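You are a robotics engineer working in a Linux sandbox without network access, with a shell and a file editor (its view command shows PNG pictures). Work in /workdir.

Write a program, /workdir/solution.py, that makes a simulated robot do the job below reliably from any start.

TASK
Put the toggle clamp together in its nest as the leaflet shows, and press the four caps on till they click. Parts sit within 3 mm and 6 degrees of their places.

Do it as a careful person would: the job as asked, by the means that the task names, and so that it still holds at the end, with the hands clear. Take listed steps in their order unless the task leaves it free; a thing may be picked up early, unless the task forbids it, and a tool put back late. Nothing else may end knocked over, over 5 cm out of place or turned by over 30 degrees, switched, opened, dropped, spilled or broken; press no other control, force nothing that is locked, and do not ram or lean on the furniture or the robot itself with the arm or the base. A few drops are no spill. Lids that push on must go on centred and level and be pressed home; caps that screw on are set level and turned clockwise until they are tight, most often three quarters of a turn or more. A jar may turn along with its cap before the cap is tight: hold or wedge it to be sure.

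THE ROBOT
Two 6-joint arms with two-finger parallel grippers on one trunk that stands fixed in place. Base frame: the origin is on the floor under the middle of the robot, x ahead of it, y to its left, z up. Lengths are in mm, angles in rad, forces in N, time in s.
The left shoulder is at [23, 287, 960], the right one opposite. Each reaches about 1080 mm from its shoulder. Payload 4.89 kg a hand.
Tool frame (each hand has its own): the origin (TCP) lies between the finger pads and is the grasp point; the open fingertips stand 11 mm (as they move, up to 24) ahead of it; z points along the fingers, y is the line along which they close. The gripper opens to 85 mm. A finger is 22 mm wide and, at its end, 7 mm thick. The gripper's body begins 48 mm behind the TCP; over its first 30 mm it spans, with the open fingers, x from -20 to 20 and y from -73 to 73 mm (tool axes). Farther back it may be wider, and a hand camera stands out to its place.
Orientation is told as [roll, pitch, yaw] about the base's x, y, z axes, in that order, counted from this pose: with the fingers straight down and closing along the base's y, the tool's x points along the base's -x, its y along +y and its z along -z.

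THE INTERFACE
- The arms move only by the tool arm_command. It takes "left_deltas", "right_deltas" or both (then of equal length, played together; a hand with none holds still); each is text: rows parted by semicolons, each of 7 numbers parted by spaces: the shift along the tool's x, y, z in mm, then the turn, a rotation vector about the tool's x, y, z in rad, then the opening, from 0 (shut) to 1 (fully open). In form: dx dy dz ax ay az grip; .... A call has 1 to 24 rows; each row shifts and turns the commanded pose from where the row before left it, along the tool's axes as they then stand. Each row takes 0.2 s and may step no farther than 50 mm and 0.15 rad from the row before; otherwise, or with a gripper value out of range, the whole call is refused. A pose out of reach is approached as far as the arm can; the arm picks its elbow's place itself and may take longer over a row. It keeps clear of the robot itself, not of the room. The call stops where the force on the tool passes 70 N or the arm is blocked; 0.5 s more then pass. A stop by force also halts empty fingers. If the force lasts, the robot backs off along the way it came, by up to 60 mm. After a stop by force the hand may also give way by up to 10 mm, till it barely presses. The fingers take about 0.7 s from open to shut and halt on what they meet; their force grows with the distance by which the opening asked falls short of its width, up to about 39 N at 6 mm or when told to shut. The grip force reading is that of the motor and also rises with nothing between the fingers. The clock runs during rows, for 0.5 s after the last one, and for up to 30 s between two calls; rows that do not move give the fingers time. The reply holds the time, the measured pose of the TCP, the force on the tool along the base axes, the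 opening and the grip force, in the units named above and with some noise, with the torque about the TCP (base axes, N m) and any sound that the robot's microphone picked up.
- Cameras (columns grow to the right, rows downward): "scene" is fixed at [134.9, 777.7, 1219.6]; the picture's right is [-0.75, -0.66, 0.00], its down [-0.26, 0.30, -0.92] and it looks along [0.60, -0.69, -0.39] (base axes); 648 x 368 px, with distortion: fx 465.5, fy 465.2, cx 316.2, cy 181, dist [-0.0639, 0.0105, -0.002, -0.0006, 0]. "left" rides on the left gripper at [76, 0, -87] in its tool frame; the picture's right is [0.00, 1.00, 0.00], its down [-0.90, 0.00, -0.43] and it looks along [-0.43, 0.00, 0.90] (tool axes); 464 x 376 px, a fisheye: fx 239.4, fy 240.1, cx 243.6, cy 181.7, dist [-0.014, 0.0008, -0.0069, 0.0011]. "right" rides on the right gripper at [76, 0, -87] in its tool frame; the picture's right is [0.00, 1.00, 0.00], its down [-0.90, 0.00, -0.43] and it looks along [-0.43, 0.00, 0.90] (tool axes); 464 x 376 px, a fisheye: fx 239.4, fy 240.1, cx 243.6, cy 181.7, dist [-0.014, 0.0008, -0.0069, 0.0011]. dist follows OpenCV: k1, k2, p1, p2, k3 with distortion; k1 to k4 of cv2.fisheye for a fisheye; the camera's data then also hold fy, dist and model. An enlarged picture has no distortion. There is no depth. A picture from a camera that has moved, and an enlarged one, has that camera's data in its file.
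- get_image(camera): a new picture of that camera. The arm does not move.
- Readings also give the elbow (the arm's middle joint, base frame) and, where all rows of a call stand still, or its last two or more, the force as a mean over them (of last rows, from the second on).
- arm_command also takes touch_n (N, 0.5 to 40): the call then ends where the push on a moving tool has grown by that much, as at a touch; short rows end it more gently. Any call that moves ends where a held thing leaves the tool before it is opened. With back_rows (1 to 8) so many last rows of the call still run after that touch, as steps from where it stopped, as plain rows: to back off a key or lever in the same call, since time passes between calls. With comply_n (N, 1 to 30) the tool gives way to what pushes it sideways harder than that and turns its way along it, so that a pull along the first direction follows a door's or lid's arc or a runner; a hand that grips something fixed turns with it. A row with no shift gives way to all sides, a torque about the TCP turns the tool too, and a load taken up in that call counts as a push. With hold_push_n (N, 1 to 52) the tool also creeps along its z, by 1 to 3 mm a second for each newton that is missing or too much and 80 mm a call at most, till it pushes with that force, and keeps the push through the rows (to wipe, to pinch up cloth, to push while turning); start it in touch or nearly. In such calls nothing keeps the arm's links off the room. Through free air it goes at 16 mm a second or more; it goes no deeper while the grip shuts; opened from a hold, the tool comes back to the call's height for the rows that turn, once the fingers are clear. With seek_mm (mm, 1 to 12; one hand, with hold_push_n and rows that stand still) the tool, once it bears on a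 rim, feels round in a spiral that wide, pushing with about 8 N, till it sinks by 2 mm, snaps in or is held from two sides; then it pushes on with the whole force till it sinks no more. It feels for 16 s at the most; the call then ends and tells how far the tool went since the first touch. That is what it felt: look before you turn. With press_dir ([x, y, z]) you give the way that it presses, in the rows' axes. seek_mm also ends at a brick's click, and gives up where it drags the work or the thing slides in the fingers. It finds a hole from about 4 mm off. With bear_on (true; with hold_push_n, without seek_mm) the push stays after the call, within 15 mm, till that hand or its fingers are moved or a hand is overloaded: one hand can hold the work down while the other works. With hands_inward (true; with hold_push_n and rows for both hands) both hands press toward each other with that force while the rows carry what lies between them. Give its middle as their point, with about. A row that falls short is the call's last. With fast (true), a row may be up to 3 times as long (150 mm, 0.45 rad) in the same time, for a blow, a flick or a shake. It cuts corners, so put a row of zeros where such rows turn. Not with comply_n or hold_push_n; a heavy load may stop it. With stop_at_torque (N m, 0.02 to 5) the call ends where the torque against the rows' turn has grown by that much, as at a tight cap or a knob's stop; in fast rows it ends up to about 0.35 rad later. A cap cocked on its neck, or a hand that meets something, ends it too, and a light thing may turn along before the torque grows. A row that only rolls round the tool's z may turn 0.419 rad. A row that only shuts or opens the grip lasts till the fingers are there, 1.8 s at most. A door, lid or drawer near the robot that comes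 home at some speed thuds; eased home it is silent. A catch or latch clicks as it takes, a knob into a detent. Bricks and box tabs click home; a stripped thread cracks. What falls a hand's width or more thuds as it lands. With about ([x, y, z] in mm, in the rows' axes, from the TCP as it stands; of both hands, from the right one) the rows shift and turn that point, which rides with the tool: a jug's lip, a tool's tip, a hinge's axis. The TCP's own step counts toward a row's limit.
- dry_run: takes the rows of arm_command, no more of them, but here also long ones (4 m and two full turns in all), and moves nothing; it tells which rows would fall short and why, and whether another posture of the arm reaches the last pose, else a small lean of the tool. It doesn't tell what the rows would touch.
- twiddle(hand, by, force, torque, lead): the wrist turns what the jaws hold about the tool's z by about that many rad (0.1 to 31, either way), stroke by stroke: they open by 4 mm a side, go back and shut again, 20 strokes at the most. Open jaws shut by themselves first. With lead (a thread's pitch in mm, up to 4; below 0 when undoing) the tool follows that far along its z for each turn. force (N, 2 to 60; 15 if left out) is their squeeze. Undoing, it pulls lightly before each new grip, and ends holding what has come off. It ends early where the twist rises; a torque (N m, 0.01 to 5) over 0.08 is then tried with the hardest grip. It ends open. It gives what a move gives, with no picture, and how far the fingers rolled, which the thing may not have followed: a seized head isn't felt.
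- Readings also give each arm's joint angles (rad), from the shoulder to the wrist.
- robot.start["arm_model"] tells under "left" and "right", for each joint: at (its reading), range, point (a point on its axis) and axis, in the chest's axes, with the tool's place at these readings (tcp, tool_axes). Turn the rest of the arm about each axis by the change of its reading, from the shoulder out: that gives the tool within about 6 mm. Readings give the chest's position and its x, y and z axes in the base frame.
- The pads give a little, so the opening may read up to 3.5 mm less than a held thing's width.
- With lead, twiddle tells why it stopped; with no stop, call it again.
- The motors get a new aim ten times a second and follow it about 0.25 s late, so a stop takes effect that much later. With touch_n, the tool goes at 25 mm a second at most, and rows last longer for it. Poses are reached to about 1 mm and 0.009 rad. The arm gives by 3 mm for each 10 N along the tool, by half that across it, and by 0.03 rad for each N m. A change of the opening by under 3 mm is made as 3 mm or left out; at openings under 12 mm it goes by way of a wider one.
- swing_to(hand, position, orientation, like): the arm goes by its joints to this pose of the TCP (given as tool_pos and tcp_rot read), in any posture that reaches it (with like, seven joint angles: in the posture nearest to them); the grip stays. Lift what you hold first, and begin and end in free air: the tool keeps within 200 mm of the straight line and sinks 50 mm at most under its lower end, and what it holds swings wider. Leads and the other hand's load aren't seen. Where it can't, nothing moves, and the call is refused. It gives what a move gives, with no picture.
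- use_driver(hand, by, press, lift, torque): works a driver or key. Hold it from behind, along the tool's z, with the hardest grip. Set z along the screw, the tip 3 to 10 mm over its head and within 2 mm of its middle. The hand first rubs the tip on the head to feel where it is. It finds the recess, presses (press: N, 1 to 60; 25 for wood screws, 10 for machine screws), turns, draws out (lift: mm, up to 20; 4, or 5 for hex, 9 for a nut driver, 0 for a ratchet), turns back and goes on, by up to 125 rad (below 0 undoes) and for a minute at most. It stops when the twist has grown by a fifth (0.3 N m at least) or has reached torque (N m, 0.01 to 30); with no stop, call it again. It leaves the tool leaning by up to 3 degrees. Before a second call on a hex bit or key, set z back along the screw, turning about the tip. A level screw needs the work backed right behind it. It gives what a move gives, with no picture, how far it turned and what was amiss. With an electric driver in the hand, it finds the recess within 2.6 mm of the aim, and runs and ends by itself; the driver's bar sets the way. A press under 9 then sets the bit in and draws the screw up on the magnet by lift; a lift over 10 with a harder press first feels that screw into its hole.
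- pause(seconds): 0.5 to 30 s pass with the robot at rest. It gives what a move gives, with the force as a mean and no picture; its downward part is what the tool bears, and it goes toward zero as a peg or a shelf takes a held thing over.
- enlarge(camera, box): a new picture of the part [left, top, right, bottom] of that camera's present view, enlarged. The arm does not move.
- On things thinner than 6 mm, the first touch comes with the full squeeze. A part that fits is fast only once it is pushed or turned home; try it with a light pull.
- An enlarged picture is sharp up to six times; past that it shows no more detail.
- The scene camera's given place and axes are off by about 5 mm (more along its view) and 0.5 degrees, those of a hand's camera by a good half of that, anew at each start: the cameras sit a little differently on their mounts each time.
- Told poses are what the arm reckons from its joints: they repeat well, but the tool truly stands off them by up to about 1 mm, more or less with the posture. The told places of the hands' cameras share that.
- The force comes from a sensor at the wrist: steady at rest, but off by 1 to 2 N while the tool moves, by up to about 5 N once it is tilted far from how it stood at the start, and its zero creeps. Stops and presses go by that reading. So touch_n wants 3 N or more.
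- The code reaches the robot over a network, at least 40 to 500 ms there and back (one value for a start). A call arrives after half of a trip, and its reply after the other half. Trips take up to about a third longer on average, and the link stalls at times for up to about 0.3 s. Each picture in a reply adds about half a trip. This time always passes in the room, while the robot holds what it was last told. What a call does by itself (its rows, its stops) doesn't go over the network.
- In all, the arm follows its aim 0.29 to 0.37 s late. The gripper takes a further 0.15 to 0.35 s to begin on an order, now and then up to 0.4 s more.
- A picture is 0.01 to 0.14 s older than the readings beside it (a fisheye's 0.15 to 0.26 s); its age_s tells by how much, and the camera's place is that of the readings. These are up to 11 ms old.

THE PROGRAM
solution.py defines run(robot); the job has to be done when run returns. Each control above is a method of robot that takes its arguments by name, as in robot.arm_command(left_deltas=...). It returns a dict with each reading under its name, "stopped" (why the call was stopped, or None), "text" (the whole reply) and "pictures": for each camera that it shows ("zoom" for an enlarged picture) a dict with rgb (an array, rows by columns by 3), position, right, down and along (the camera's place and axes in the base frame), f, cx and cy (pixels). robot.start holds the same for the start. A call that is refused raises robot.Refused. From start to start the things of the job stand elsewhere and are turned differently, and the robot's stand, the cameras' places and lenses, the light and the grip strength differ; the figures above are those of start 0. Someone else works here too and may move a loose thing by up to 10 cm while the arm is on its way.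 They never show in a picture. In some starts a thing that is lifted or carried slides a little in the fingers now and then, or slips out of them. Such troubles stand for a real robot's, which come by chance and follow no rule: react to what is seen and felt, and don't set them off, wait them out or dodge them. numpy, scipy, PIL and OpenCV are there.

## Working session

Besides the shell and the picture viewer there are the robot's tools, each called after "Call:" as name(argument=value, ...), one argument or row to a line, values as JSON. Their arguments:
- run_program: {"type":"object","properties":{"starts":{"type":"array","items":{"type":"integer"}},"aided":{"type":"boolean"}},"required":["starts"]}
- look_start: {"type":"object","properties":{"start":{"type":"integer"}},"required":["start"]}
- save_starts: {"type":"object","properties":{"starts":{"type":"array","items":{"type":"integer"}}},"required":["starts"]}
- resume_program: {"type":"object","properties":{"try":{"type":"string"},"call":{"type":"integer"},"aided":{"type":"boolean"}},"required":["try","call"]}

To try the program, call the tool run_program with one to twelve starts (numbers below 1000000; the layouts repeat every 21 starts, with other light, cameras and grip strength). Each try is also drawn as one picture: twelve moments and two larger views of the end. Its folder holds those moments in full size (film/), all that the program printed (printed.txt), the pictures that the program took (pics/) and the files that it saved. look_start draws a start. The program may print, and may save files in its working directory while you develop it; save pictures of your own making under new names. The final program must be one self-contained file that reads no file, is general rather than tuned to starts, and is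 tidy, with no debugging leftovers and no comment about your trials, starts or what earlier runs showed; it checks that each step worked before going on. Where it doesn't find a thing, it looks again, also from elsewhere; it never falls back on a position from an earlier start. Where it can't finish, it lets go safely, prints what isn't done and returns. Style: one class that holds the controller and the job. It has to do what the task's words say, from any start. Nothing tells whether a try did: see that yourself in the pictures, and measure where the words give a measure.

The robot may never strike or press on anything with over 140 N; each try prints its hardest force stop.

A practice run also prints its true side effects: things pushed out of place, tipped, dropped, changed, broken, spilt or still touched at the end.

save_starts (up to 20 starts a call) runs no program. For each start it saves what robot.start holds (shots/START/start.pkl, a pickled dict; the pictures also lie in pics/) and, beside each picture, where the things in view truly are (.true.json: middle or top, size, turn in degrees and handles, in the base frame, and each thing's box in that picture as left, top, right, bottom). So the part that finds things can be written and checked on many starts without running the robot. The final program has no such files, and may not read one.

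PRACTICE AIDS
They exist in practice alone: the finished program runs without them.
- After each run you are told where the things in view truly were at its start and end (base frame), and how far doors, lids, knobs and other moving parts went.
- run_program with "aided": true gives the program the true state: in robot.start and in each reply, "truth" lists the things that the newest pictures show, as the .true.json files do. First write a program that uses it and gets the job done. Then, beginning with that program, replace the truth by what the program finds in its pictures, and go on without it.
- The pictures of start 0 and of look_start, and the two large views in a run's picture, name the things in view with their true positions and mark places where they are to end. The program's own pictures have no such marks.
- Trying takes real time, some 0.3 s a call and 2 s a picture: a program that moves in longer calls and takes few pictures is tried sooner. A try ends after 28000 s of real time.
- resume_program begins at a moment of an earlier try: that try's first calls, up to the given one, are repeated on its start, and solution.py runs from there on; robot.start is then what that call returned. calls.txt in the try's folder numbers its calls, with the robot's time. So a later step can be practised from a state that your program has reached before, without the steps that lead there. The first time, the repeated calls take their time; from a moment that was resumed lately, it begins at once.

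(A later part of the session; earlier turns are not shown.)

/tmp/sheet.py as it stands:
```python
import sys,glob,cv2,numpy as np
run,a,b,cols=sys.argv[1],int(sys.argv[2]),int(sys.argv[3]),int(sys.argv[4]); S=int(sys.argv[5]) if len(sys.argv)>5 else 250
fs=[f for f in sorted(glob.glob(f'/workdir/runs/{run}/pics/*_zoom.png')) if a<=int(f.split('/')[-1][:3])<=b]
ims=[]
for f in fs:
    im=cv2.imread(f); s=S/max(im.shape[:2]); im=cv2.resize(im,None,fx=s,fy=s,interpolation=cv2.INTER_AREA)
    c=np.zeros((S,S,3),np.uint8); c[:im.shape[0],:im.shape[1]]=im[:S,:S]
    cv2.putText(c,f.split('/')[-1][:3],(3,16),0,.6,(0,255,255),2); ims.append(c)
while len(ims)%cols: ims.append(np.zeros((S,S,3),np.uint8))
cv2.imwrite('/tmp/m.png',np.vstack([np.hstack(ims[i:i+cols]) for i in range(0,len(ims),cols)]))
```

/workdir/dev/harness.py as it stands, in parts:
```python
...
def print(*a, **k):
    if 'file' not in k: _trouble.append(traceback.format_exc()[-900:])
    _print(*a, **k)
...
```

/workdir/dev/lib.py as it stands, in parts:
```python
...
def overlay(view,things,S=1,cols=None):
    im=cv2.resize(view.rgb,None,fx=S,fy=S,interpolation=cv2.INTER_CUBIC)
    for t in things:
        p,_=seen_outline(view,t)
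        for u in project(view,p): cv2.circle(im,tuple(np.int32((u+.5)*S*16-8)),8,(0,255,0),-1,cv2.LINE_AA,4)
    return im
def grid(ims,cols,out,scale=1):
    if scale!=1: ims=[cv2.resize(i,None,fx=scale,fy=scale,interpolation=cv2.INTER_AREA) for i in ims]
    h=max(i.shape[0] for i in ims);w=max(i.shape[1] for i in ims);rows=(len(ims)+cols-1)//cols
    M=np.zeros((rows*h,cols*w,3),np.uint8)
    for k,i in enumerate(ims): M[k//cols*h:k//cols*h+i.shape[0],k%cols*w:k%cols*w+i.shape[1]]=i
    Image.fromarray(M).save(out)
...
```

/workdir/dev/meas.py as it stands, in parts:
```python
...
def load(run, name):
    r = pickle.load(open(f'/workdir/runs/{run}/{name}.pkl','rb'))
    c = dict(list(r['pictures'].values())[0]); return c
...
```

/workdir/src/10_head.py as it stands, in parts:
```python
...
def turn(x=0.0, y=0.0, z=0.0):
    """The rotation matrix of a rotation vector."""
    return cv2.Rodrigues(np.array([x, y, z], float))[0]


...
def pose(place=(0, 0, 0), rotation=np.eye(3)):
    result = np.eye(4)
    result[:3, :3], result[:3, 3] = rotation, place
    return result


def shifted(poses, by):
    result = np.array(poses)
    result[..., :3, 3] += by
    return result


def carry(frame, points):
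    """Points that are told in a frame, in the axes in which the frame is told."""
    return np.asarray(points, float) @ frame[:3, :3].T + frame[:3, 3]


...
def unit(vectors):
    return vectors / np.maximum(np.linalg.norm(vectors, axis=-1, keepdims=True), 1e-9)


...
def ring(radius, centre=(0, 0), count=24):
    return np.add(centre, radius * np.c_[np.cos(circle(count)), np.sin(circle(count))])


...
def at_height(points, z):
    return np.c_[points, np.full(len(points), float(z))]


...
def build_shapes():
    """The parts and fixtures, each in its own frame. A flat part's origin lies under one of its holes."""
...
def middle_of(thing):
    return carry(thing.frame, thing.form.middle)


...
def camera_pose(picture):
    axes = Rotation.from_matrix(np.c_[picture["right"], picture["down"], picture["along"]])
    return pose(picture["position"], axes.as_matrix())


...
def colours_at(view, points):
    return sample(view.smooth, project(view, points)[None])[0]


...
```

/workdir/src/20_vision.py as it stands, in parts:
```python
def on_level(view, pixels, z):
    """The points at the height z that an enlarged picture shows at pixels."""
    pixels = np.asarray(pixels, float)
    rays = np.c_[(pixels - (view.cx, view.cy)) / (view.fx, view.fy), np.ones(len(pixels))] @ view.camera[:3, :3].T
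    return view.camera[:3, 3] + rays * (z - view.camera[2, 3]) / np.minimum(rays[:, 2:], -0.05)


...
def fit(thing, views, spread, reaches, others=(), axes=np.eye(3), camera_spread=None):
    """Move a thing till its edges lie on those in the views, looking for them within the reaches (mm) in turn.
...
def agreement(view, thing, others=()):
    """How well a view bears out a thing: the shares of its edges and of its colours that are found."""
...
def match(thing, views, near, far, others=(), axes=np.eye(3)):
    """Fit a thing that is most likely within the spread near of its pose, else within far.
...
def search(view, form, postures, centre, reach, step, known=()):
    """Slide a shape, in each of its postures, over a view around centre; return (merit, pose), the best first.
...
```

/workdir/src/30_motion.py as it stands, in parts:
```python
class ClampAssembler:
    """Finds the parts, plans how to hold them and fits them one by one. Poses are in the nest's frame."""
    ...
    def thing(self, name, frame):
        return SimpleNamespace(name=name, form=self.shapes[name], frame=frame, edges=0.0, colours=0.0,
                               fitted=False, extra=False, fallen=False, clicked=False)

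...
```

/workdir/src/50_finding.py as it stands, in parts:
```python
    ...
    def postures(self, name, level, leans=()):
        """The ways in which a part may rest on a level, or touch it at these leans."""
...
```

View /workdir/runs/021_start147/film.png

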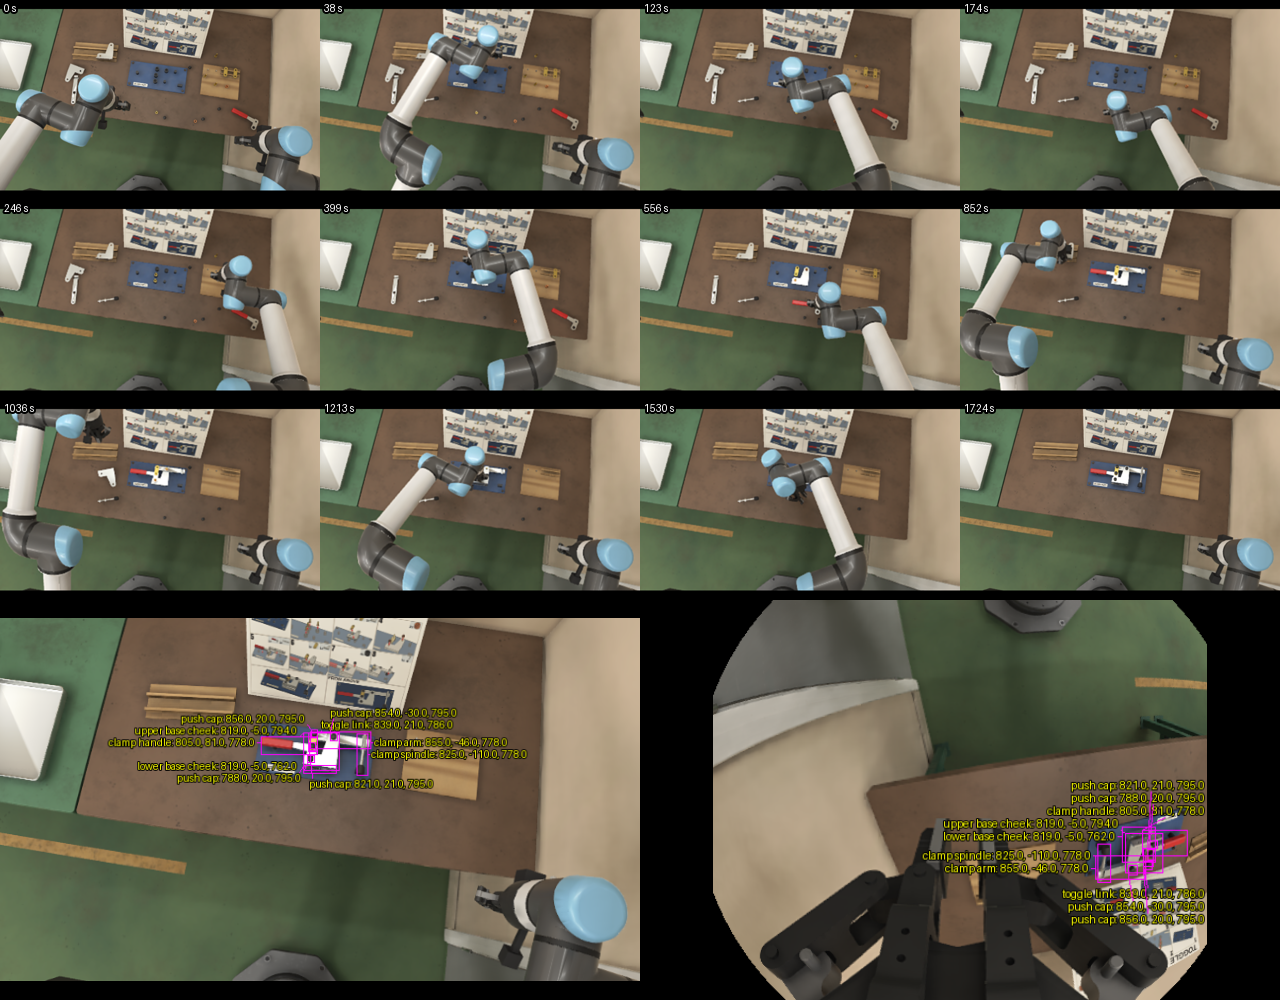

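```bash
cd /workdir && awk '$2>820 && $2<1330' runs/021_start147/calls.txt | awk '{printf "%s:%d:%s  ", $1,$2,substr($4,1,3)} END {print ""}'; python /tmp/sheet.py 021_start147 415 625 9 178
```

```text
360:824:arm  361:828:arm  362:828:enl  363:831:arm  364:831:enl  365:840:arm  366:843:arm  367:846:arm  368:846:enl  369:849:arm  370:851:arm  371:852:arm  372:855:arm  373:857:arm  374:857:enl  375:860:arm  376:860:enl  377:862:arm  378:862:enl  379:865:arm  380:865:enl  381:867:arm  382:868:enl  383:901:arm  384:901:enl  385:903:arm  386:903:enl  387:905:arm  388:905:enl  389:908:arm  390:908:enl  391:912:arm  392:916:arm  393:916:enl  394:920:arm  395:925:arm  396:925:enl  397:930:arm  398:933:arm  399:933:enl  400:936:arm  401:936:enl  402:938:arm  403:938:enl  404:940:arm  405:940:enl  406:961:arm  407:962:enl  408:966:arm  409:966:enl  410:971:arm  411:971:enl  412:974:arm  413:974:enl  414:976:arm  415:976:enl  416:979:arm  417:979:enl  418:986:arm  419:990:arm  420:990:enl  421:996:arm  422:996:enl  423:998:arm  424:998:enl  425:1001:arm  426:1001:enl  427:1004:arm  428:1004:enl  429:1036:arm  430:1036:enl  431:1042:arm  432:1046:arm  433:1046:enl  434:1064:arm  435:1067:arm  436:1067:enl  437:1069:arm  438:1069:enl  439:1076:arm  440:1080:arm  441:1081:enl  442:1084:arm  443:1086:arm  444:1088:arm  445:1091:arm  446:1096:arm  447:1098:arm  448:1102:arm  449:1107:arm  450:1108:arm  451:1110:arm  452:1111:arm  453:1114:arm  454:1115:arm  455:1117:arm  456:1122:arm  457:1126:arm  458:1126:enl  459:1135:arm  460:1139:arm  461:1139:enl  462:1144:arm  463:1144:enl  464:1151:arm  465:1155:arm  466:1155:enl  467:1157:arm  468:1159:arm  469:1160:arm  470:1163:arm  471:1164:arm  472:1166:arm  473:1166:enl  474:1168:arm  475:1172:arm  476:1175:arm  477:1177:arm  478:1178:arm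  479:1180:arm  480:1181:enl  481:1185:arm  482:1185:enl  483:1188:arm  484:1192:arm  485:1193:enl  486:1194:arm  487:1196:arm  488:1197:arm  489:1200:arm  490:1202:arm  491:1203:arm  492:1203:enl  493:1205:arm  494:1208:arm  495:1211:arm  496:1212:arm  497:1214:arm  498:1216:arm  499:1218:arm  500:1218:enl  501:1224:arm  502:1228:arm  503:1228:enl  504:1231:arm  505:1231:enl  506:1235:arm  507:1235:enl  508:1242:arm  509:1246:arm  510:1246:enl  511:1248:arm  512:1251:arm  513:1252:arm  514:1254:arm  515:1258:arm  516:1262:arm  517:1267:arm  518:1268:arm  519:1271:arm  520:1275:arm  521:1280:arm  522:1280:enl  523:1283:arm  524:1283:enl  525:1289:arm  526:1289:enl  527:1294:arm  528:1298:arm  529:1298:enl  530:1301:arm  531:1303:arm  532:1305:arm  533:1307:arm  534:1313:arm  535:1315:arm  536:1315:enl  537:1316:arm  538:1318:arm  
```

View /tmp/m.png

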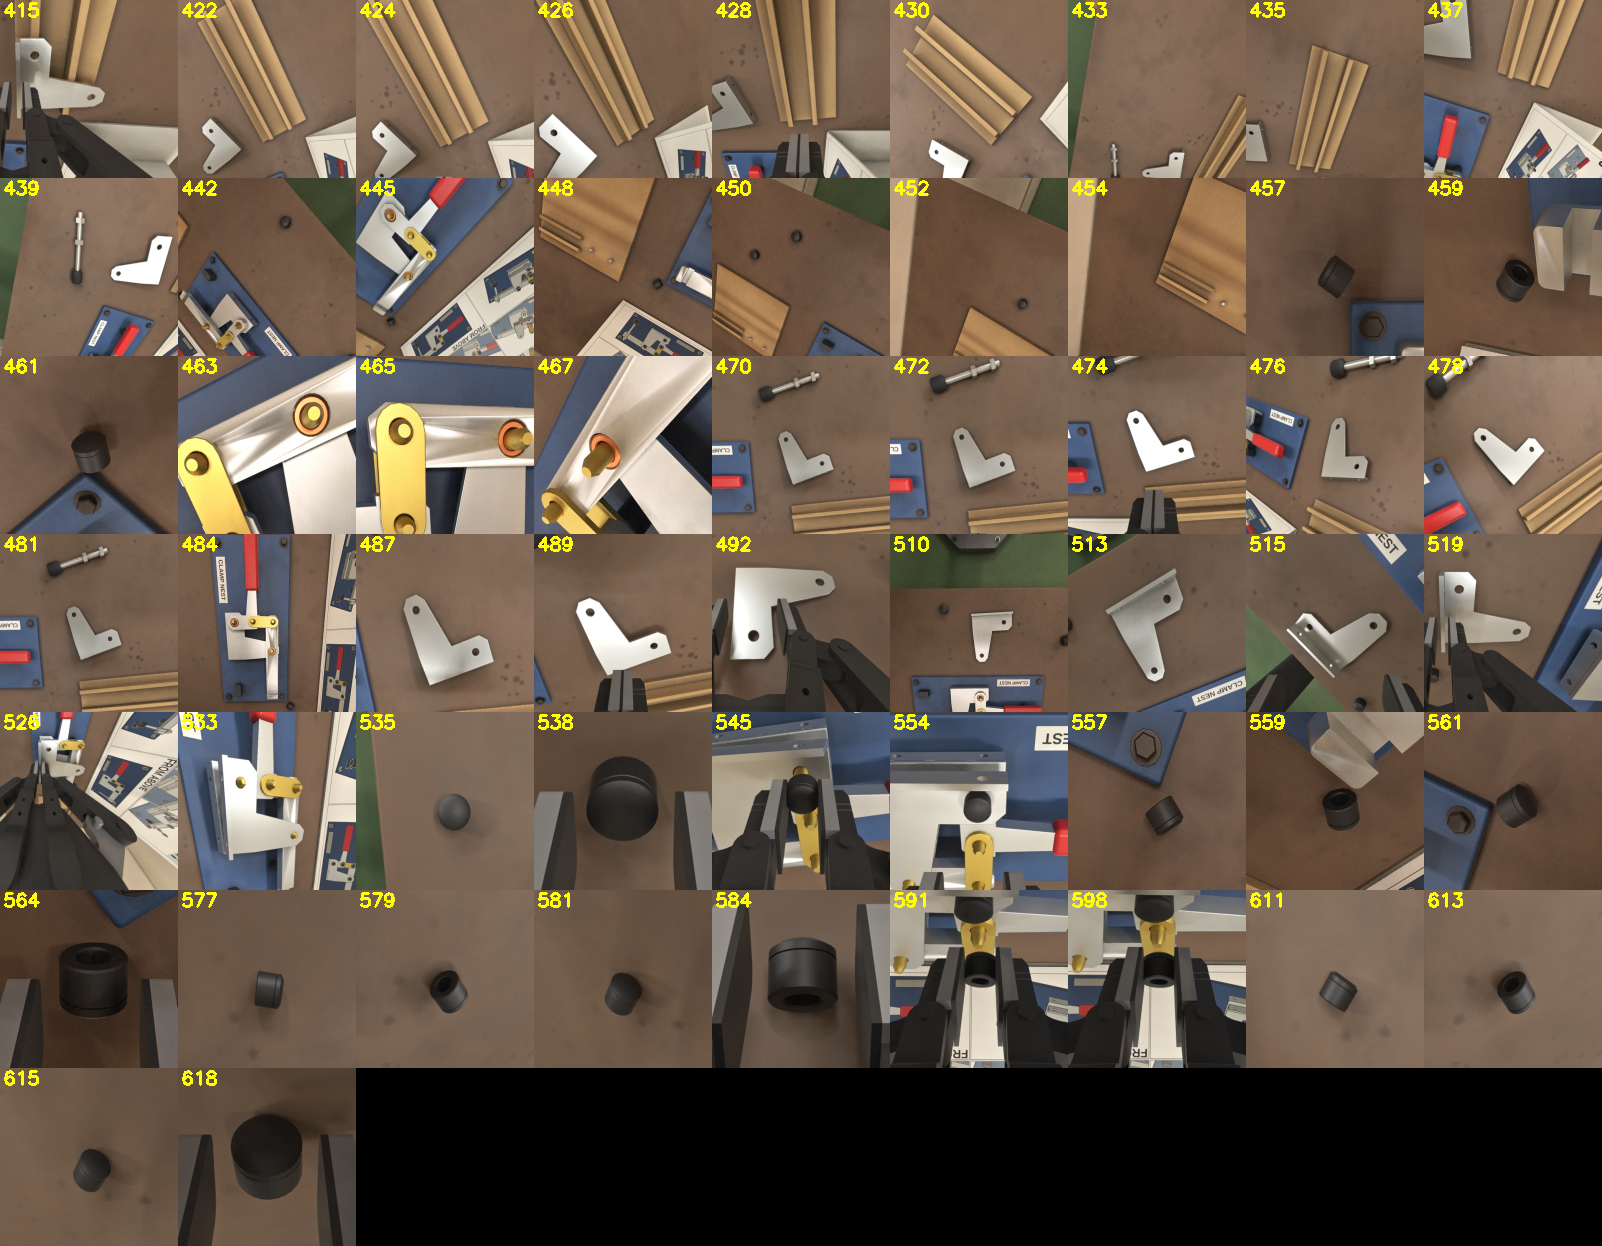

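```bash
cd /workdir && awk '$2>1330' runs/021_start147/calls.txt | awk '{printf "%s:%d:%s  ", $1,$2,substr($4,1,3)} END {print ""}'; python /tmp/sheet.py 021_start147 618 800 9 178; cat dev/lib.py | head -60
```

```text
539:1335:arm  540:1337:arm  541:1338:arm  542:1340:arm  543:1340:enl  544:1342:arm  545:1343:arm  546:1361:arm  547:1362:arm  548:1364:arm  549:1369:arm  550:1373:arm  551:1378:arm  552:1379:arm  553:1382:arm  554:1388:arm  555:1388:enl  556:1393:arm  557:1393:enl  558:1399:arm  559:1399:enl  560:1406:arm  561:1410:arm  562:1410:enl  563:1411:arm  564:1414:arm  565:1415:arm  566:1418:arm  567:1423:arm  568:1425:arm  569:1427:arm  570:1427:enl  571:1429:arm  572:1431:arm  573:1448:arm  574:1450:arm  575:1451:arm  576:1453:arm  577:1454:enl  578:1455:arm  579:1457:arm  580:1475:arm  581:1477:arm  582:1478:arm  583:1484:arm  584:1485:arm  585:1490:arm  586:1494:arm  587:1495:arm  588:1497:arm  589:1501:arm  590:1501:enl  591:1503:arm  592:1503:enl  593:1509:arm  594:1510:arm  595:1511:enl  596:1520:arm  597:1524:arm  598:1524:enl  599:1529:arm  600:1529:enl  601:1535:arm  602:1536:arm  603:1536:enl  604:1546:arm  605:1547:arm  606:1551:arm  607:1552:enl  608:1553:arm  609:1555:arm  610:1557:arm  611:1559:arm  612:1564:arm  613:1566:arm  614:1566:enl  615:1567:arm  616:1570:arm  617:1574:arm  618:1574:arm  619:1577:arm  620:1579:arm  621:1582:arm  622:1582:enl  623:1587:arm  624:1593:arm  625:1594:arm  626:1594:enl  627:1598:arm  628:1602:arm  629:1602:enl  630:1604:arm  631:1606:arm  632:1607:arm  633:1610:arm  634:1613:arm  635:1614:arm  636:1614:enl  637:1616:arm  638:1619:arm  639:1622:arm  640:1623:arm  641:1626:arm  642:1628:arm  643:1629:arm  644:1629:enl  645:1635:arm  646:1638:arm  647:1638:enl  648:1640:arm  649:1644:arm  650:1644:enl  651:1646:arm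  652:1648:arm  653:1649:arm  654:1651:arm  655:1654:arm  656:1656:arm  657:1656:enl  658:1658:arm  659:1661:arm  660:1664:arm  661:1665:arm  662:1667:arm  663:1669:arm  664:1671:arm  665:1671:enl  666:1674:arm  667:1674:enl  668:1679:arm  669:1679:enl  670:1685:arm  671:1689:arm  672:1689:enl  673:1692:arm  674:1694:arm  675:1696:arm  676:1698:arm  677:1702:arm  678:1704:arm  679:1705:enl  680:1706:arm  681:1707:arm  682:1709:arm  683:1714:arm  684:1716:arm  685:1718:arm  686:1719:arm  687:1720:enl  688:1723:arm  
import pickle,glob,time,json,sys
from PIL import Image
exec(compile(''.join(open(f).read() for f in sorted(glob.glob('/workdir/src/*.py'))),'src','exec'))
np.set_printoptions(precision=2,suppress=True,linewidth=200)
def overlay(view,things,S=1,cols=None):
    im=cv2.resize(view.rgb,None,fx=S,fy=S,interpolation=cv2.INTER_CUBIC)
    for t in things:
        p,_=seen_outline(view,t)
        for u in project(view,p): cv2.circle(im,tuple(np.int32((u+.5)*S*16-8)),8,(0,255,0),-1,cv2.LINE_AA,4)
    return im
def grid(ims,cols,out,scale=1):
    if scale!=1: ims=[cv2.resize(i,None,fx=scale,fy=scale,interpolation=cv2.INTER_AREA) for i in ims]
    h=max(i.shape[0] for i in ims);w=max(i.shape[1] for i in ims);rows=(len(ims)+cols-1)//cols
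    M=np.zeros((rows*h,cols*w,3),np.uint8)
    for k,i in enumerate(ims): M[k//cols*h:k//cols*h+i.shape[0],k%cols*w:k%cols*w+i.shape[1]]=i
    Image.fromarray(M).save(out)
def yaw_of(T): return np.degrees(np.arctan2(T[1,0],T[0,0]))
def restore(st, start=None):
    c=ClampAssembler.__new__(ClampAssembler)
    global _SH
    if '_SH' not in globals(): _SH=build_shapes()
    c.shapes=_SH; c.robot=SimpleNamespace(start=start)
    for k in ('base','correction','bench','hands','bench_colour','gap','mount','readings'): setattr(c,k,st[k])
    c.setbacks=st.get('setbacks',[]); c.nest=c.thing('nest',np.eye(4)); c.leaflet=c.thing('leaflet',st['leaflet'])
    def th(t): return SimpleNamespace(form=c.shapes[t['name']],**{'extra':False,'fallen':False,**t})
    c.things=[th(t) for t in st['things']]; c.held=st['held'] and th(st['held'])
    return c
def load_view(f):
    d=pickle.load(open(f,'rb')); v=SimpleNamespace(**d['view']); v.smooth=cv2.GaussianBlur(np.float32(v.rgb),(0,0),0.7)
    return v,d['state']
def load_run(r):
    vs=[load_view(f)[0] for f in sorted(glob.glob(f'/workdir/runs/{r}/v*.pkl'))]
    c=restore(pickle.load(open(f'/workdir/runs/{r}/final.pkl','rb')))
    for v in vs: c.locate(v)
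    return c,vs
NAMES={'pivot pin':'pin','push cap':'cap','bronze bush':'bush','clamp arm':'arm','clamp handle':'handle','clamp spindle':'spindle','toggle link':'link','lower base cheek':'lower cheek','upper base cheek':'upper cheek'}
def truth(s,c):
    seen={}
    for cam in ('scene','left','right'):
        for t in json.load(open(f'/workdir/shots/{s}/pics/000_{cam}.true.json'))['things']:
            if t['name'] in NAMES: seen[(t['name'],tuple(t['centre']))]=SimpleNamespace(name=NAMES[t['name']],centre=carry(c.base['right'],t['centre']),tilt=t['tilt'],yaw=t['yaw'])
    return list(seen.values())
def load_things(c,r):
    c.things=[SimpleNamespace(form=c.shapes[t['name']],**{'set_aside':False,**t}) for t in pickle.load(open(f'/workdir/runs/{r}/things.pkl','rb'))]
def ortho_local(view,frame,z,x0,x1,y0,y1,ppm,step=10):
    x,y=np.meshgrid(np.arange(x0,x1,1/ppm),np.arange(y1,y0,-1/ppm))
    im=cv2.remap(view.rgb,*np.moveaxis(np.float32(project(view,carry(frame,np.stack([x,y,0*x+z],-1)))),-1,0),cv2.INTER_CUBIC)
    o=im.copy()
    for v in range(-300,301,step):
        X=int(round((v-x0)*ppm));Y=int(round((y1-v)*ppm))
        cv2.line(o,(X,0),(X,2000),(0,255,255),1);cv2.line(o,(0,Y),(2000,Y),(0,255,255),1)
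    im=cv2.addWeighted(im,.7,o,.3,0)
    for v in range(-300,301,2*step):
        cv2.putText(im,str(v),(int((v-x0)*ppm)+1,10),0,.35,(0,0,255),1);cv2.putText(im,str(v),(1,int((y1-v)*ppm)-1),0,.35,(0,0,255),1)
    return im
def old_views(c,run,names,hand):
    out=[]
    for n in names:
        p=list(pickle.load(open(f'/workdir/runs/{run}/{n}.pkl','rb'))['pictures'].values())[0]
        v=c.view_of(p,hand); v.gap=85; c.balance(v); out.append(v)
```

View /tmp/m.png

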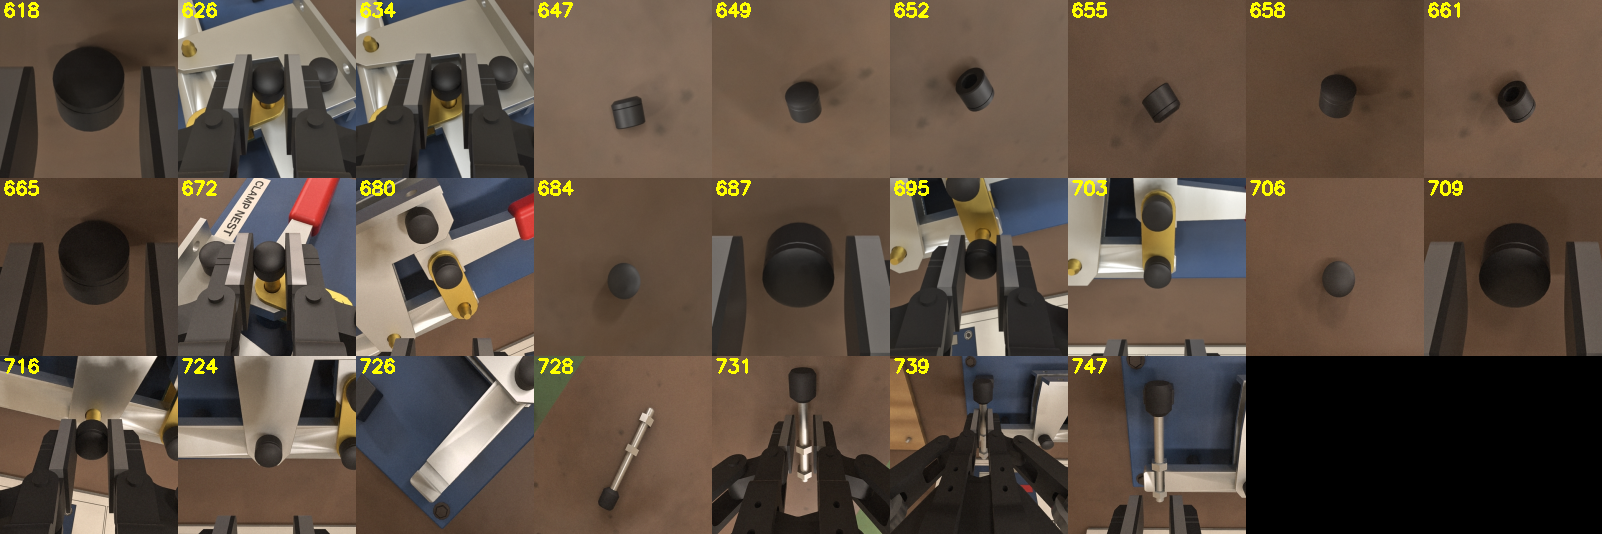

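```bash
cd /workdir && python - <<'E'
import cv2,numpy as np,json
ims=[]
for n in (579,581,584,591,598,618,626,634,665,672):
    im=cv2.imread(f'runs/021_start147/pics/{n}_zoom.png'); j=json.load(open(f'runs/021_start147/pics/{n}_zoom.json'))
    print(n,im.shape,j['position'],j['along'],j['down'],j['f'])
    im=np.uint8(255*(im/255.)**0.6)
    im=cv2.resize(im,(400,400),interpolation=cv2.INTER_AREA); cv2.putText(im,str(n),(3,16),0,.6,(0,255,255),2); ims.append(im)
ims+=[0*ims[0]]*2
cv2.imwrite('/tmp/m.png',np.vstack([np.hstack(ims[i:i+4]) for i in (0,4,8)]))
E
```

```text
579 (464, 464, 3) [622.9, -131.9, 880.0] [0.6596, 0.615, -0.4321] [0.5958, -0.0774, 0.7994] 811.1
581 (464, 464, 3) [746.2, 79.5, 879.6] [-0.2621, -0.8752, -0.4066] [0.2484, -0.4683, 0.8479] 815.8
584 (464, 464, 3) [653.2, -73.0, 883.7] [0.3022, 0.4815, -0.8227] [-0.4384, -0.6961, -0.5685] 1543.2
591 (464, 464, 3) [695.4, 22.9, 868.3] [0.821, -0.0058, -0.571] [0.571, 0.0034, 0.821] 696.1
598 (464, 464, 3) [695.7, 22.9, 867.0] [0.8257, -0.0058, -0.5641] [0.5641, 0.0019, 0.8257] 701.3
618 (464, 464, 3) [752.2, 71.3, 828.8] [-0.4259, -0.6102, -0.668] [-0.3772, -0.5512, 0.7442] 1554.6
626 (464, 464, 3) [848.9, 87.6, 930.7] [-0.2614, -0.6154, -0.7436] [0.2847, 0.6869, -0.6687] 705.4
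634 (464, 464, 3) [842.8, 76.3, 931.4] [-0.2236, -0.5692, -0.7912] [0.2892, 0.7366, -0.6115] 669.5
665 (464, 464, 3) [745.9, 66.9, 827.9] [-0.4102, -0.6175, -0.6711] [-0.3691, -0.5604, 0.7414] 1626.9
672 (464, 464, 3) [846.0, -42.7, 928.2] [-0.2558, 0.615, -0.746] [0.2857, -0.6891, -0.666] 746.2
```

View /tmp/m.png

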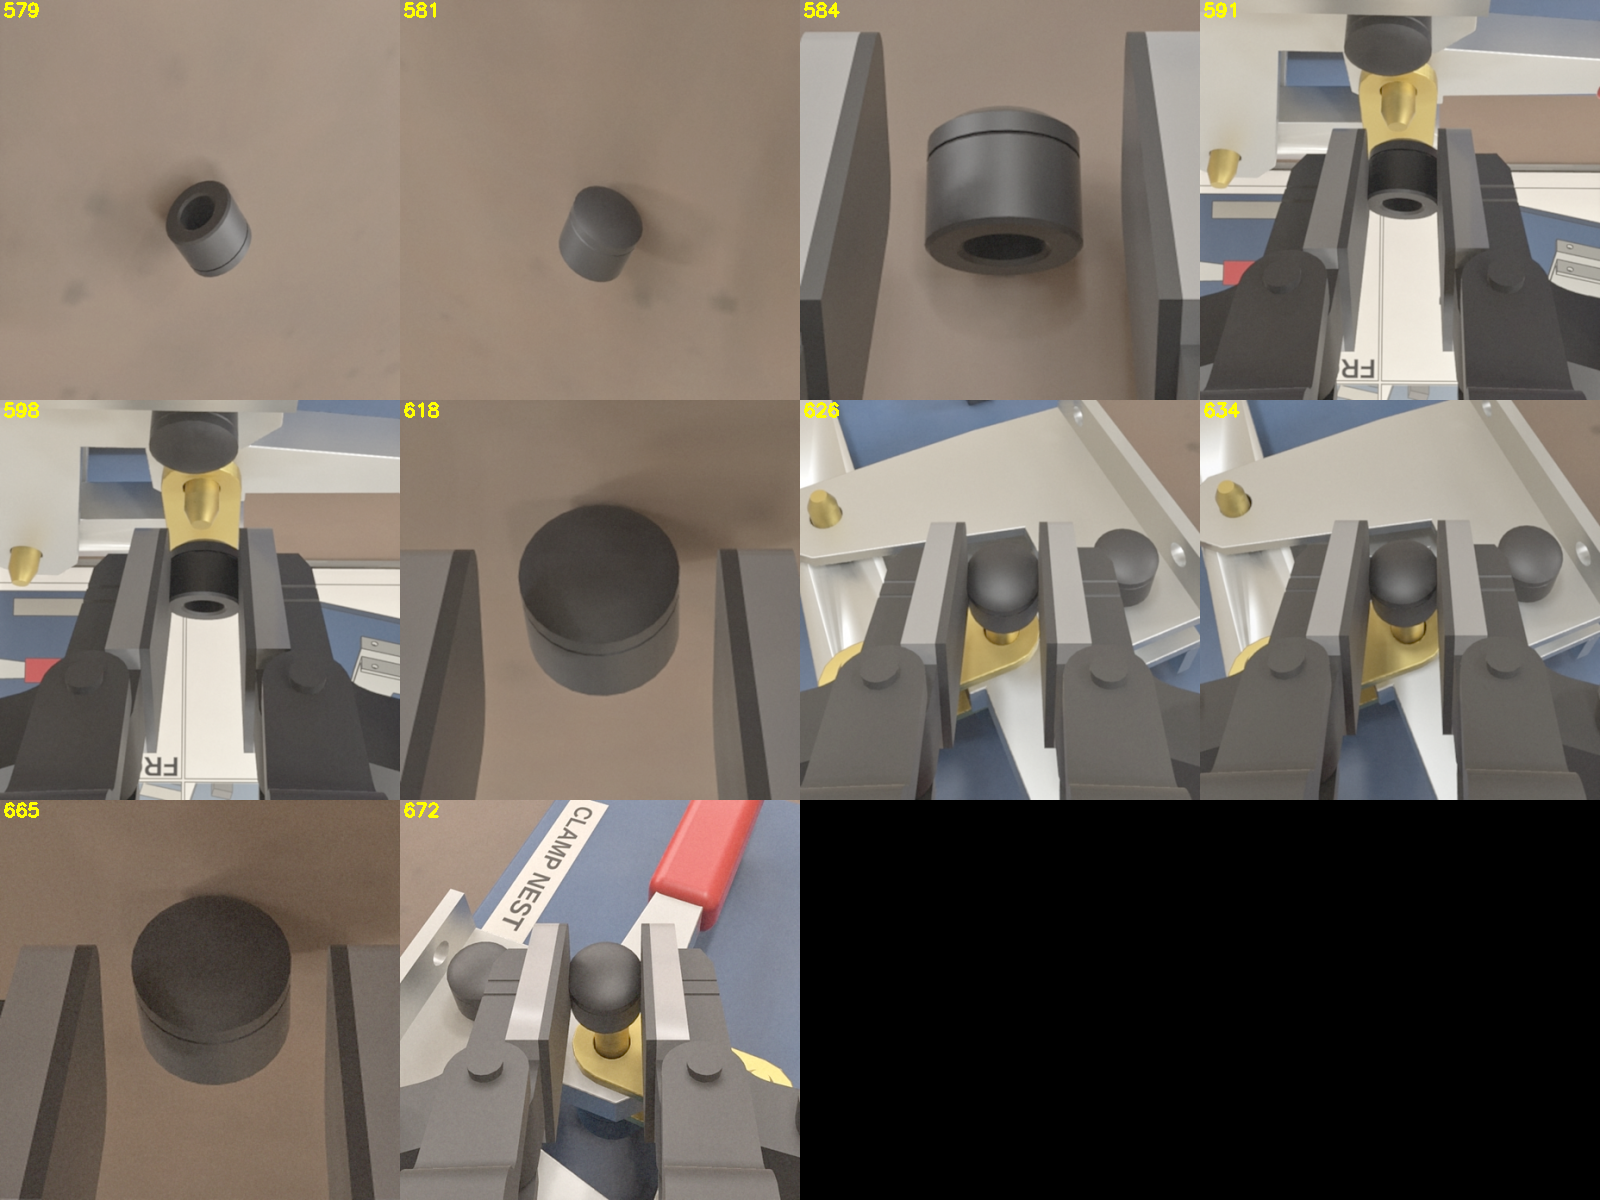

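```bash
cd /workdir && export OMP_NUM_THREADS=1 OPENBLAS_NUM_THREADS=1 && cat > /tmp/e8.py <<'E'
exec(open('/workdir/dev/lib.py').read())
def pv(run,n):
    j=json.load(open(f'/workdir/runs/{run}/pics/{n:03d}_zoom.json')); rgb=np.array(Image.open(f'/workdir/runs/{run}/pics/{n:03d}_zoom.png').convert('RGB'))
    cam=shifted(camera_pose(j),(0,0,-748))
    return SimpleNamespace(camera=cam,model=None,fx=j['f'],fy=j['f'],cx=j['cx'],cy=j['cy'],rgb=rgb,smooth=cv2.GaussianBlur(np.float32(rgb),(0,0),.7),tool=None,bench_colour=np.log(np.median(rgb.reshape(-1,3),0)+4.))
if __name__=='__main__':
    c=ClampAssembler.__new__(ClampAssembler); c.shapes=build_shapes()
    ims=[]
    for group in ((457,459,461),(557,559,561),(577,579,581),(611,613,615),(647,649,652),(655,658,661)):
        vs=[pv('021_start147',n) for n in group]
        centre=on_level(vs[0],[(232,232)],0)[0]
        res=search(vs[0],c.shapes['cap'],c.postures('cap',-8),centre,15,.7)
        for k,(m,f) in enumerate(res[:1]):
            t=c.thing('cap',f); fit(t,vs[:1],(4,4,.3,.002,.002,.2),(2,1.4,1,.7))
            print(group,'axis',t.frame[:3,2],'mid',middle_of(t))
            for v,n in zip(vs,group):
                u=c.thing('cap',t.frame); match(u,[v],(2,2,2,.02,.02,.1),(4,4,4,.1,.1,.2))
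                out=[]
                for z,o in ((0,-1),(12.8,1)):
                    hole,rim=(carry(u.frame,at_height(ring(r),z)) for r in (3.6,5.6))
                    out.append((round(float(o*unit(v.camera[:3,3]-rim[0])@u.frame[:3,2]),2),round(float(np.median(np.divide(*(colours_at(v,p).mean(1)+10 for p in (hole,rim))))),2)))
                print('   ',n,out,np.round(agreement(v,u),2),middle_of(u)-middle_of(t))
                ims.append(overlay(v,[u],2)[300:630,300:630])
    grid(ims,6,'/tmp/m.png',.8)
E
python /tmp/e8.py
```

```text
(457, 459, 461) axis [ 0.83 -0.56  0.  ] mid [ 898.2  -150.21   -0.04]
    457 [(-0.01, 0.93), (-0.06, 0.98)] [0.96 0.67] [-0.04  0.01 -2.01]
    459 [(0.6, 0.81), (-0.64, 1.07)] [0.99 0.91] [-0.89 -6.83 -0.86]
    461 [(-0.6, 1.11), (0.55, 0.94)] [1.  0.8] [-2.66  3.57 -2.66]
(557, 559, 561) axis [-0.87  0.49  0.  ] mid [ 891.08 -154.63    0.01]
    557 [(0.0, 1.04), (-0.07, 0.99)] [0.96 0.65] [-0.88  0.56 -3.81]
    559 [(-0.69, 1.06), (0.65, 0.83)] [0.9 0.8] [ 0.36  0.21 -1.72]
    561 [(0.44, 0.98), (-0.5, 1.22)] [0.86 0.79] [-1.42  7.51 -2.42]
(577, 579, 581) axis [-0. -0.  1.] mid [679.64 -28.02  -1.51]
    577 [(-1.0, 1.11), (0.99, 1.12)] [0.66 0.74] [0.13 0.78 1.52]
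    579 [(-0.72, 0.69), (0.68, 1.13)] [0.87 0.92] [ 2.44 -1.74  0.83]
    581 [(-0.68, 1.01), (0.64, 1.03)] [0.84 0.91] [-0.54  4.87  3.49]
(611, 613, 615) axis [0. 0. 1.] mid [680.32 -24.66  -1.51]
    611 [(-0.99, 1.23), (0.99, 1.19)] [0.62 0.76] [0.12 0.97 1.83]
    613 [(-0.65, 0.68), (0.61, 1.07)] [0.87 0.9 ] [ 3.12 -5.78  0.52]
    615 [(-0.68, 1.0), (0.63, 1.02)] [0.86 0.9 ] [0.21 1.01 3.69]
(647, 649, 652) axis [0. 0. 1.] mid [680.1  -26.59  -1.51]
    647 [(-1.0, 1.09), (0.99, 1.21)] [0.68 0.7 ] [0.77 0.68 4.7 ]
    649 [(-0.76, 1.04), (0.73, 1.03)] [0.84 0.92] [-0.32 -0.44  2.03]
    652 [(-0.75, 0.7), (0.72, 1.14)] [0.83 0.92] [ 1.51 -6.67 -1.53]
(655, 658, 661) axis [-0.54 -0.84  0.  ] mid [683.64 -34.19  -0.02]
    655 [(0.12, 0.94), (-0.19, 0.93)] [0.89 0.81] [-0.11 -0.4  -4.22]
    658 [(0.65, 1.01), (-0.69, 1.0)] [0.79 0.93] [-9.28  1.54 -2.43]
    661 [(-0.68, 1.24), (0.65, 0.85)] [0.99 0.83] [-0.05  0.35 -3.06]
```

View /tmp/m.png

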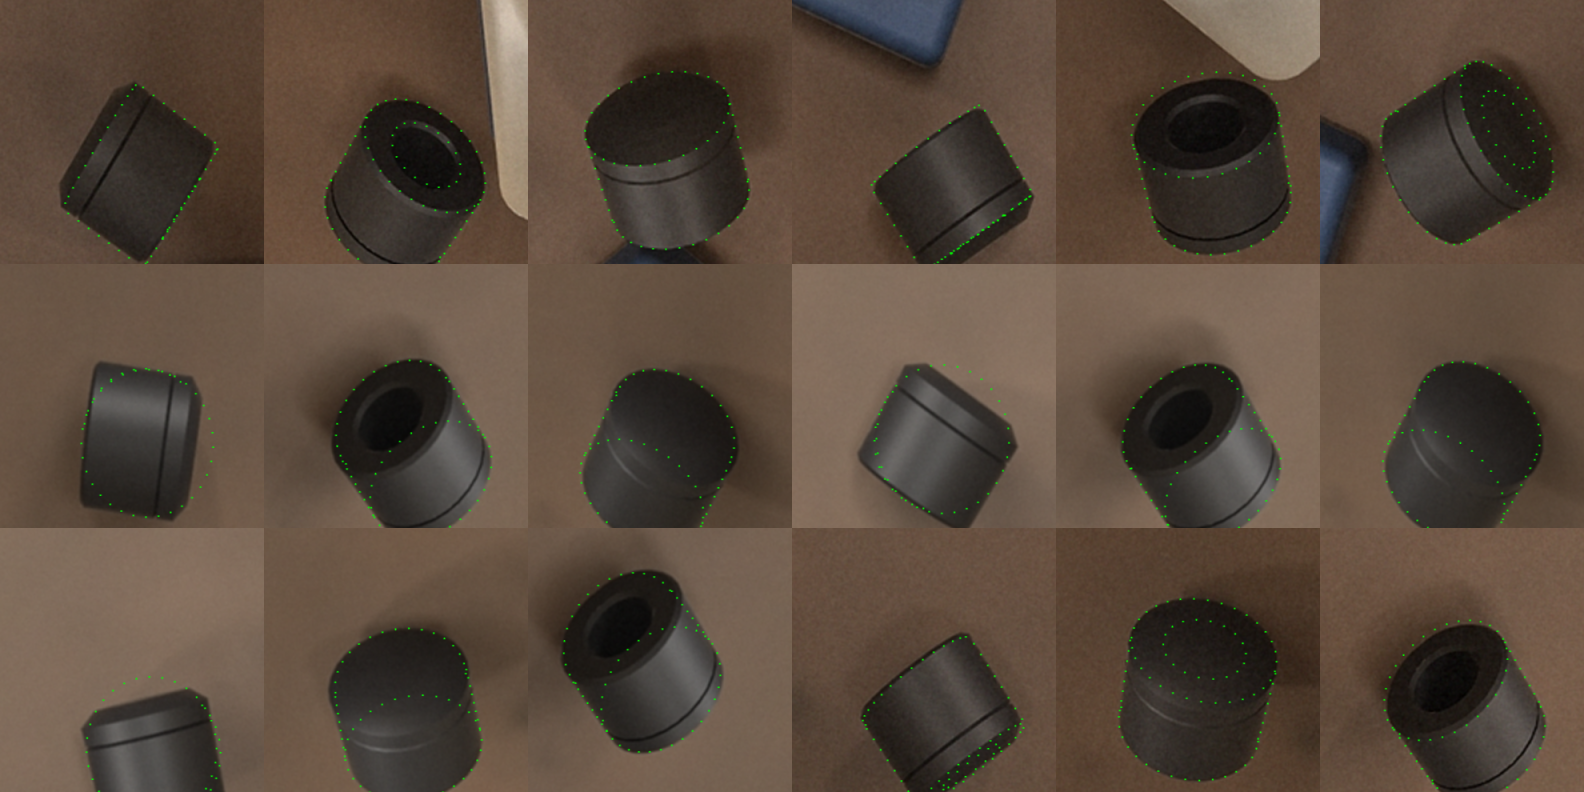

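```bash
cd /workdir && export OMP_NUM_THREADS=1 OPENBLAS_NUM_THREADS=1 && cat > /tmp/e9.py <<'E'
src=open('/tmp/e8.py').read().split("if __name__")[0]; exec(src)
c=ClampAssembler.__new__(ClampAssembler); c.shapes=build_shapes()
def measures(v,frame,z):
    col=lambda r:colours_at(v,carry(frame,at_height(ring(r),z))).mean(1)
    old=np.median((col(3.6)+10)/(col(5.6)+10))
    return [old]+[np.median((col(a)+4)/(col(b)+4)) for a,b in ((3.6,5.6),(2.5,6),(1.5,6),(2.5,6.5))]
ims=[]
for group,ax in (((457,459,461),(.83,-.56,0)),((557,559,561),(.87,-.49,0)),((577,579,581),(.53,.85,0)),((611,613,615),(.53,.85,0)),((647,649,652),(.53,.85,0)),((655,658,661),(.53,.85,0))):
    vs=[pv('021_start147',n) for n in group]
    centre=on_level(vs[0],[(232,232)],0)[0]
    res=search(vs[0],c.shapes['cap'],[p for p in c.postures('cap',-8) if abs(p[:3,2]@ax)>.9],centre,15,.7)
    f=res[0][1]
    if f[:3,2]@ax<0: f=f@pose((0,0,13),turn(x=np.pi))
    for flip in (0,1):
        for v,n in zip(vs[1:],group[1:]):
            g=f@pose((0,0,13),turn(x=np.pi)) if flip else f
            u=c.thing('cap',g); match(u,[v],(2,2,2,.02,.02,.1),(4,4,4,.05,.05,.2))
            for z,o in ((0,-1),(12.8,1)):
                cs=float(o*unit(v.camera[:3,3]-middle_of(u))@u.frame[:3,2])
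                if cs>.3: print(n,'flip' if flip else 'true','HOLE  ' if (o==-1)!=flip else 'closed',round(cs,2),np.round(measures(v,u.frame,z),2),np.round(agreement(v,u),2))
            ims.append(overlay(v,[u],2)[300:630,300:630])
grid(ims,8,'/tmp/m.png',.6)
E
python /tmp/e9.py | sort -k3,3 -k2,2; ls runs | tr '\n' ' ' | cut -c1-1500
```

```text
459 flip HOLE   0.66 [0.87 0.84 0.71 0.75 0.72] [0.98 0.92]
559 flip HOLE   0.67 [0.83 0.78 0.82 0.75 0.78] [0.92 0.81]
579 flip HOLE   0.67 [0.87 0.83 0.61 0.62 0.59] [0.96 0.9 ]
613 flip HOLE   0.63 [0.84 0.81 0.63 0.62 0.61] [0.98 0.9 ]
652 flip HOLE   0.66 [1.13 1.15 1.42 1.57 1.44] [0.49 0.49]
661 flip HOLE   0.67 [0.85 0.81 0.6  0.54 0.57] [0.99 0.83]
459 true HOLE   0.67 [0.75 0.69 0.69 0.69 0.68] [0.97 0.92]
559 true HOLE   0.68 [0.78 0.73 0.73 0.76 0.77] [0.9  0.83]
579 true HOLE   0.68 [0.7  0.64 0.59 0.58 0.59] [0.97 0.9 ]
613 true HOLE   0.64 [0.69 0.63 0.58 0.59 0.58] [0.98 0.91]
652 true HOLE   0.65 [0.75 0.69 0.58 0.56 0.58] [0.87 0.94]
661 true HOLE   0.68 [0.75 0.69 0.57 0.54 0.57] [0.9  0.82]
461 flip closed 0.59 [0.99 0.99 0.99 0.95 0.99] [0.84 0.8 ]
561 flip closed 0.47 [0.98 0.98 0.96 0.93 0.97] [0.86 0.79]
581 flip closed 0.7 [1.01 1.01 1.01 1.04 1.02] [0.74 0.91]
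615 flip closed 0.74 [1.01 1.01 1.01 1.02 1.02] [0.76 0.89]
649 flip closed 0.73 [1.02 1.02 1.04 1.06 1.04] [0.77 0.91]
658 flip closed 0.69 [1.01 1.01 1.02 1.02 1.03] [0.82 0.92]
461 true closed 0.57 [0.94 0.93 0.92 0.91 0.86] [1.  0.8]
561 true closed 0.45 [0.97 0.97 0.89 0.88 0.86] [0.98 0.81]
581 true closed 0.69 [0.99 0.99 0.97 1.   0.88] [0.92 0.91]
615 true closed 0.68 [0.99 0.99 1.   0.98 0.91] [0.91 0.88]
649 true closed 0.68 [1.   1.   1.   1.02 0.91] [0.92 0.92]
658 true closed 0.71 [0.99 0.99 1.02 0.99 0.92] [0.95 0.9 ]
002_start1 003_start0 004_start0 005_start0 006_start0 007_start1 007_start14 007_start5 008_start0 008_start10 008_start12 008_start15 008_start16 008_start17 008_start18 008_start19 008_start2 008_start4 008_start6 008_start9 009_start1 009_start18 009_start5 010_start18 010_start2 010_start5 011_start21 011_start22 011_start23 011_start24 011_start25 011_start27 011_start28 011_start35 011_start36 011_start37 011_start38 011_start39 012_start43 012_start45 012_start46 012_start49 012_start50 012_start51 012_start56 012_start57 013_start66 013_start73 013_start74 013_start75 013_start76 013_start78 013_start79 013_start80 013_start82 013_start83 014_start102 014_start104 014_start84 014_start85 014_start86 014_start87 014_start88 014_start89 014_start90 014_start91 015_start104 016_start105 016_start106 016_start107 016_start109 016_start110 016_start111 016_start112 016_start113 016_start123 016_start125 017_start105 017_start106 017_start107 017_start109 017_start110 017_start111 017_start112 017_start113 017_start123 017_start125 018_start0 018_start113 019_start105 019_start106 019_start113 019_start123 019_start128 019_start129 019_start130 019_start135 019_start140 019_start143 020_start101 020_start103 020_start144 020_start146 020_start152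 020_start92 020_start93 020_start94 020_start95 020_start96 021_start147 021_start148 021_start149 021_start150 021_start151 021_start153 021_start154 021_start97 021_start98 021_start99 
```

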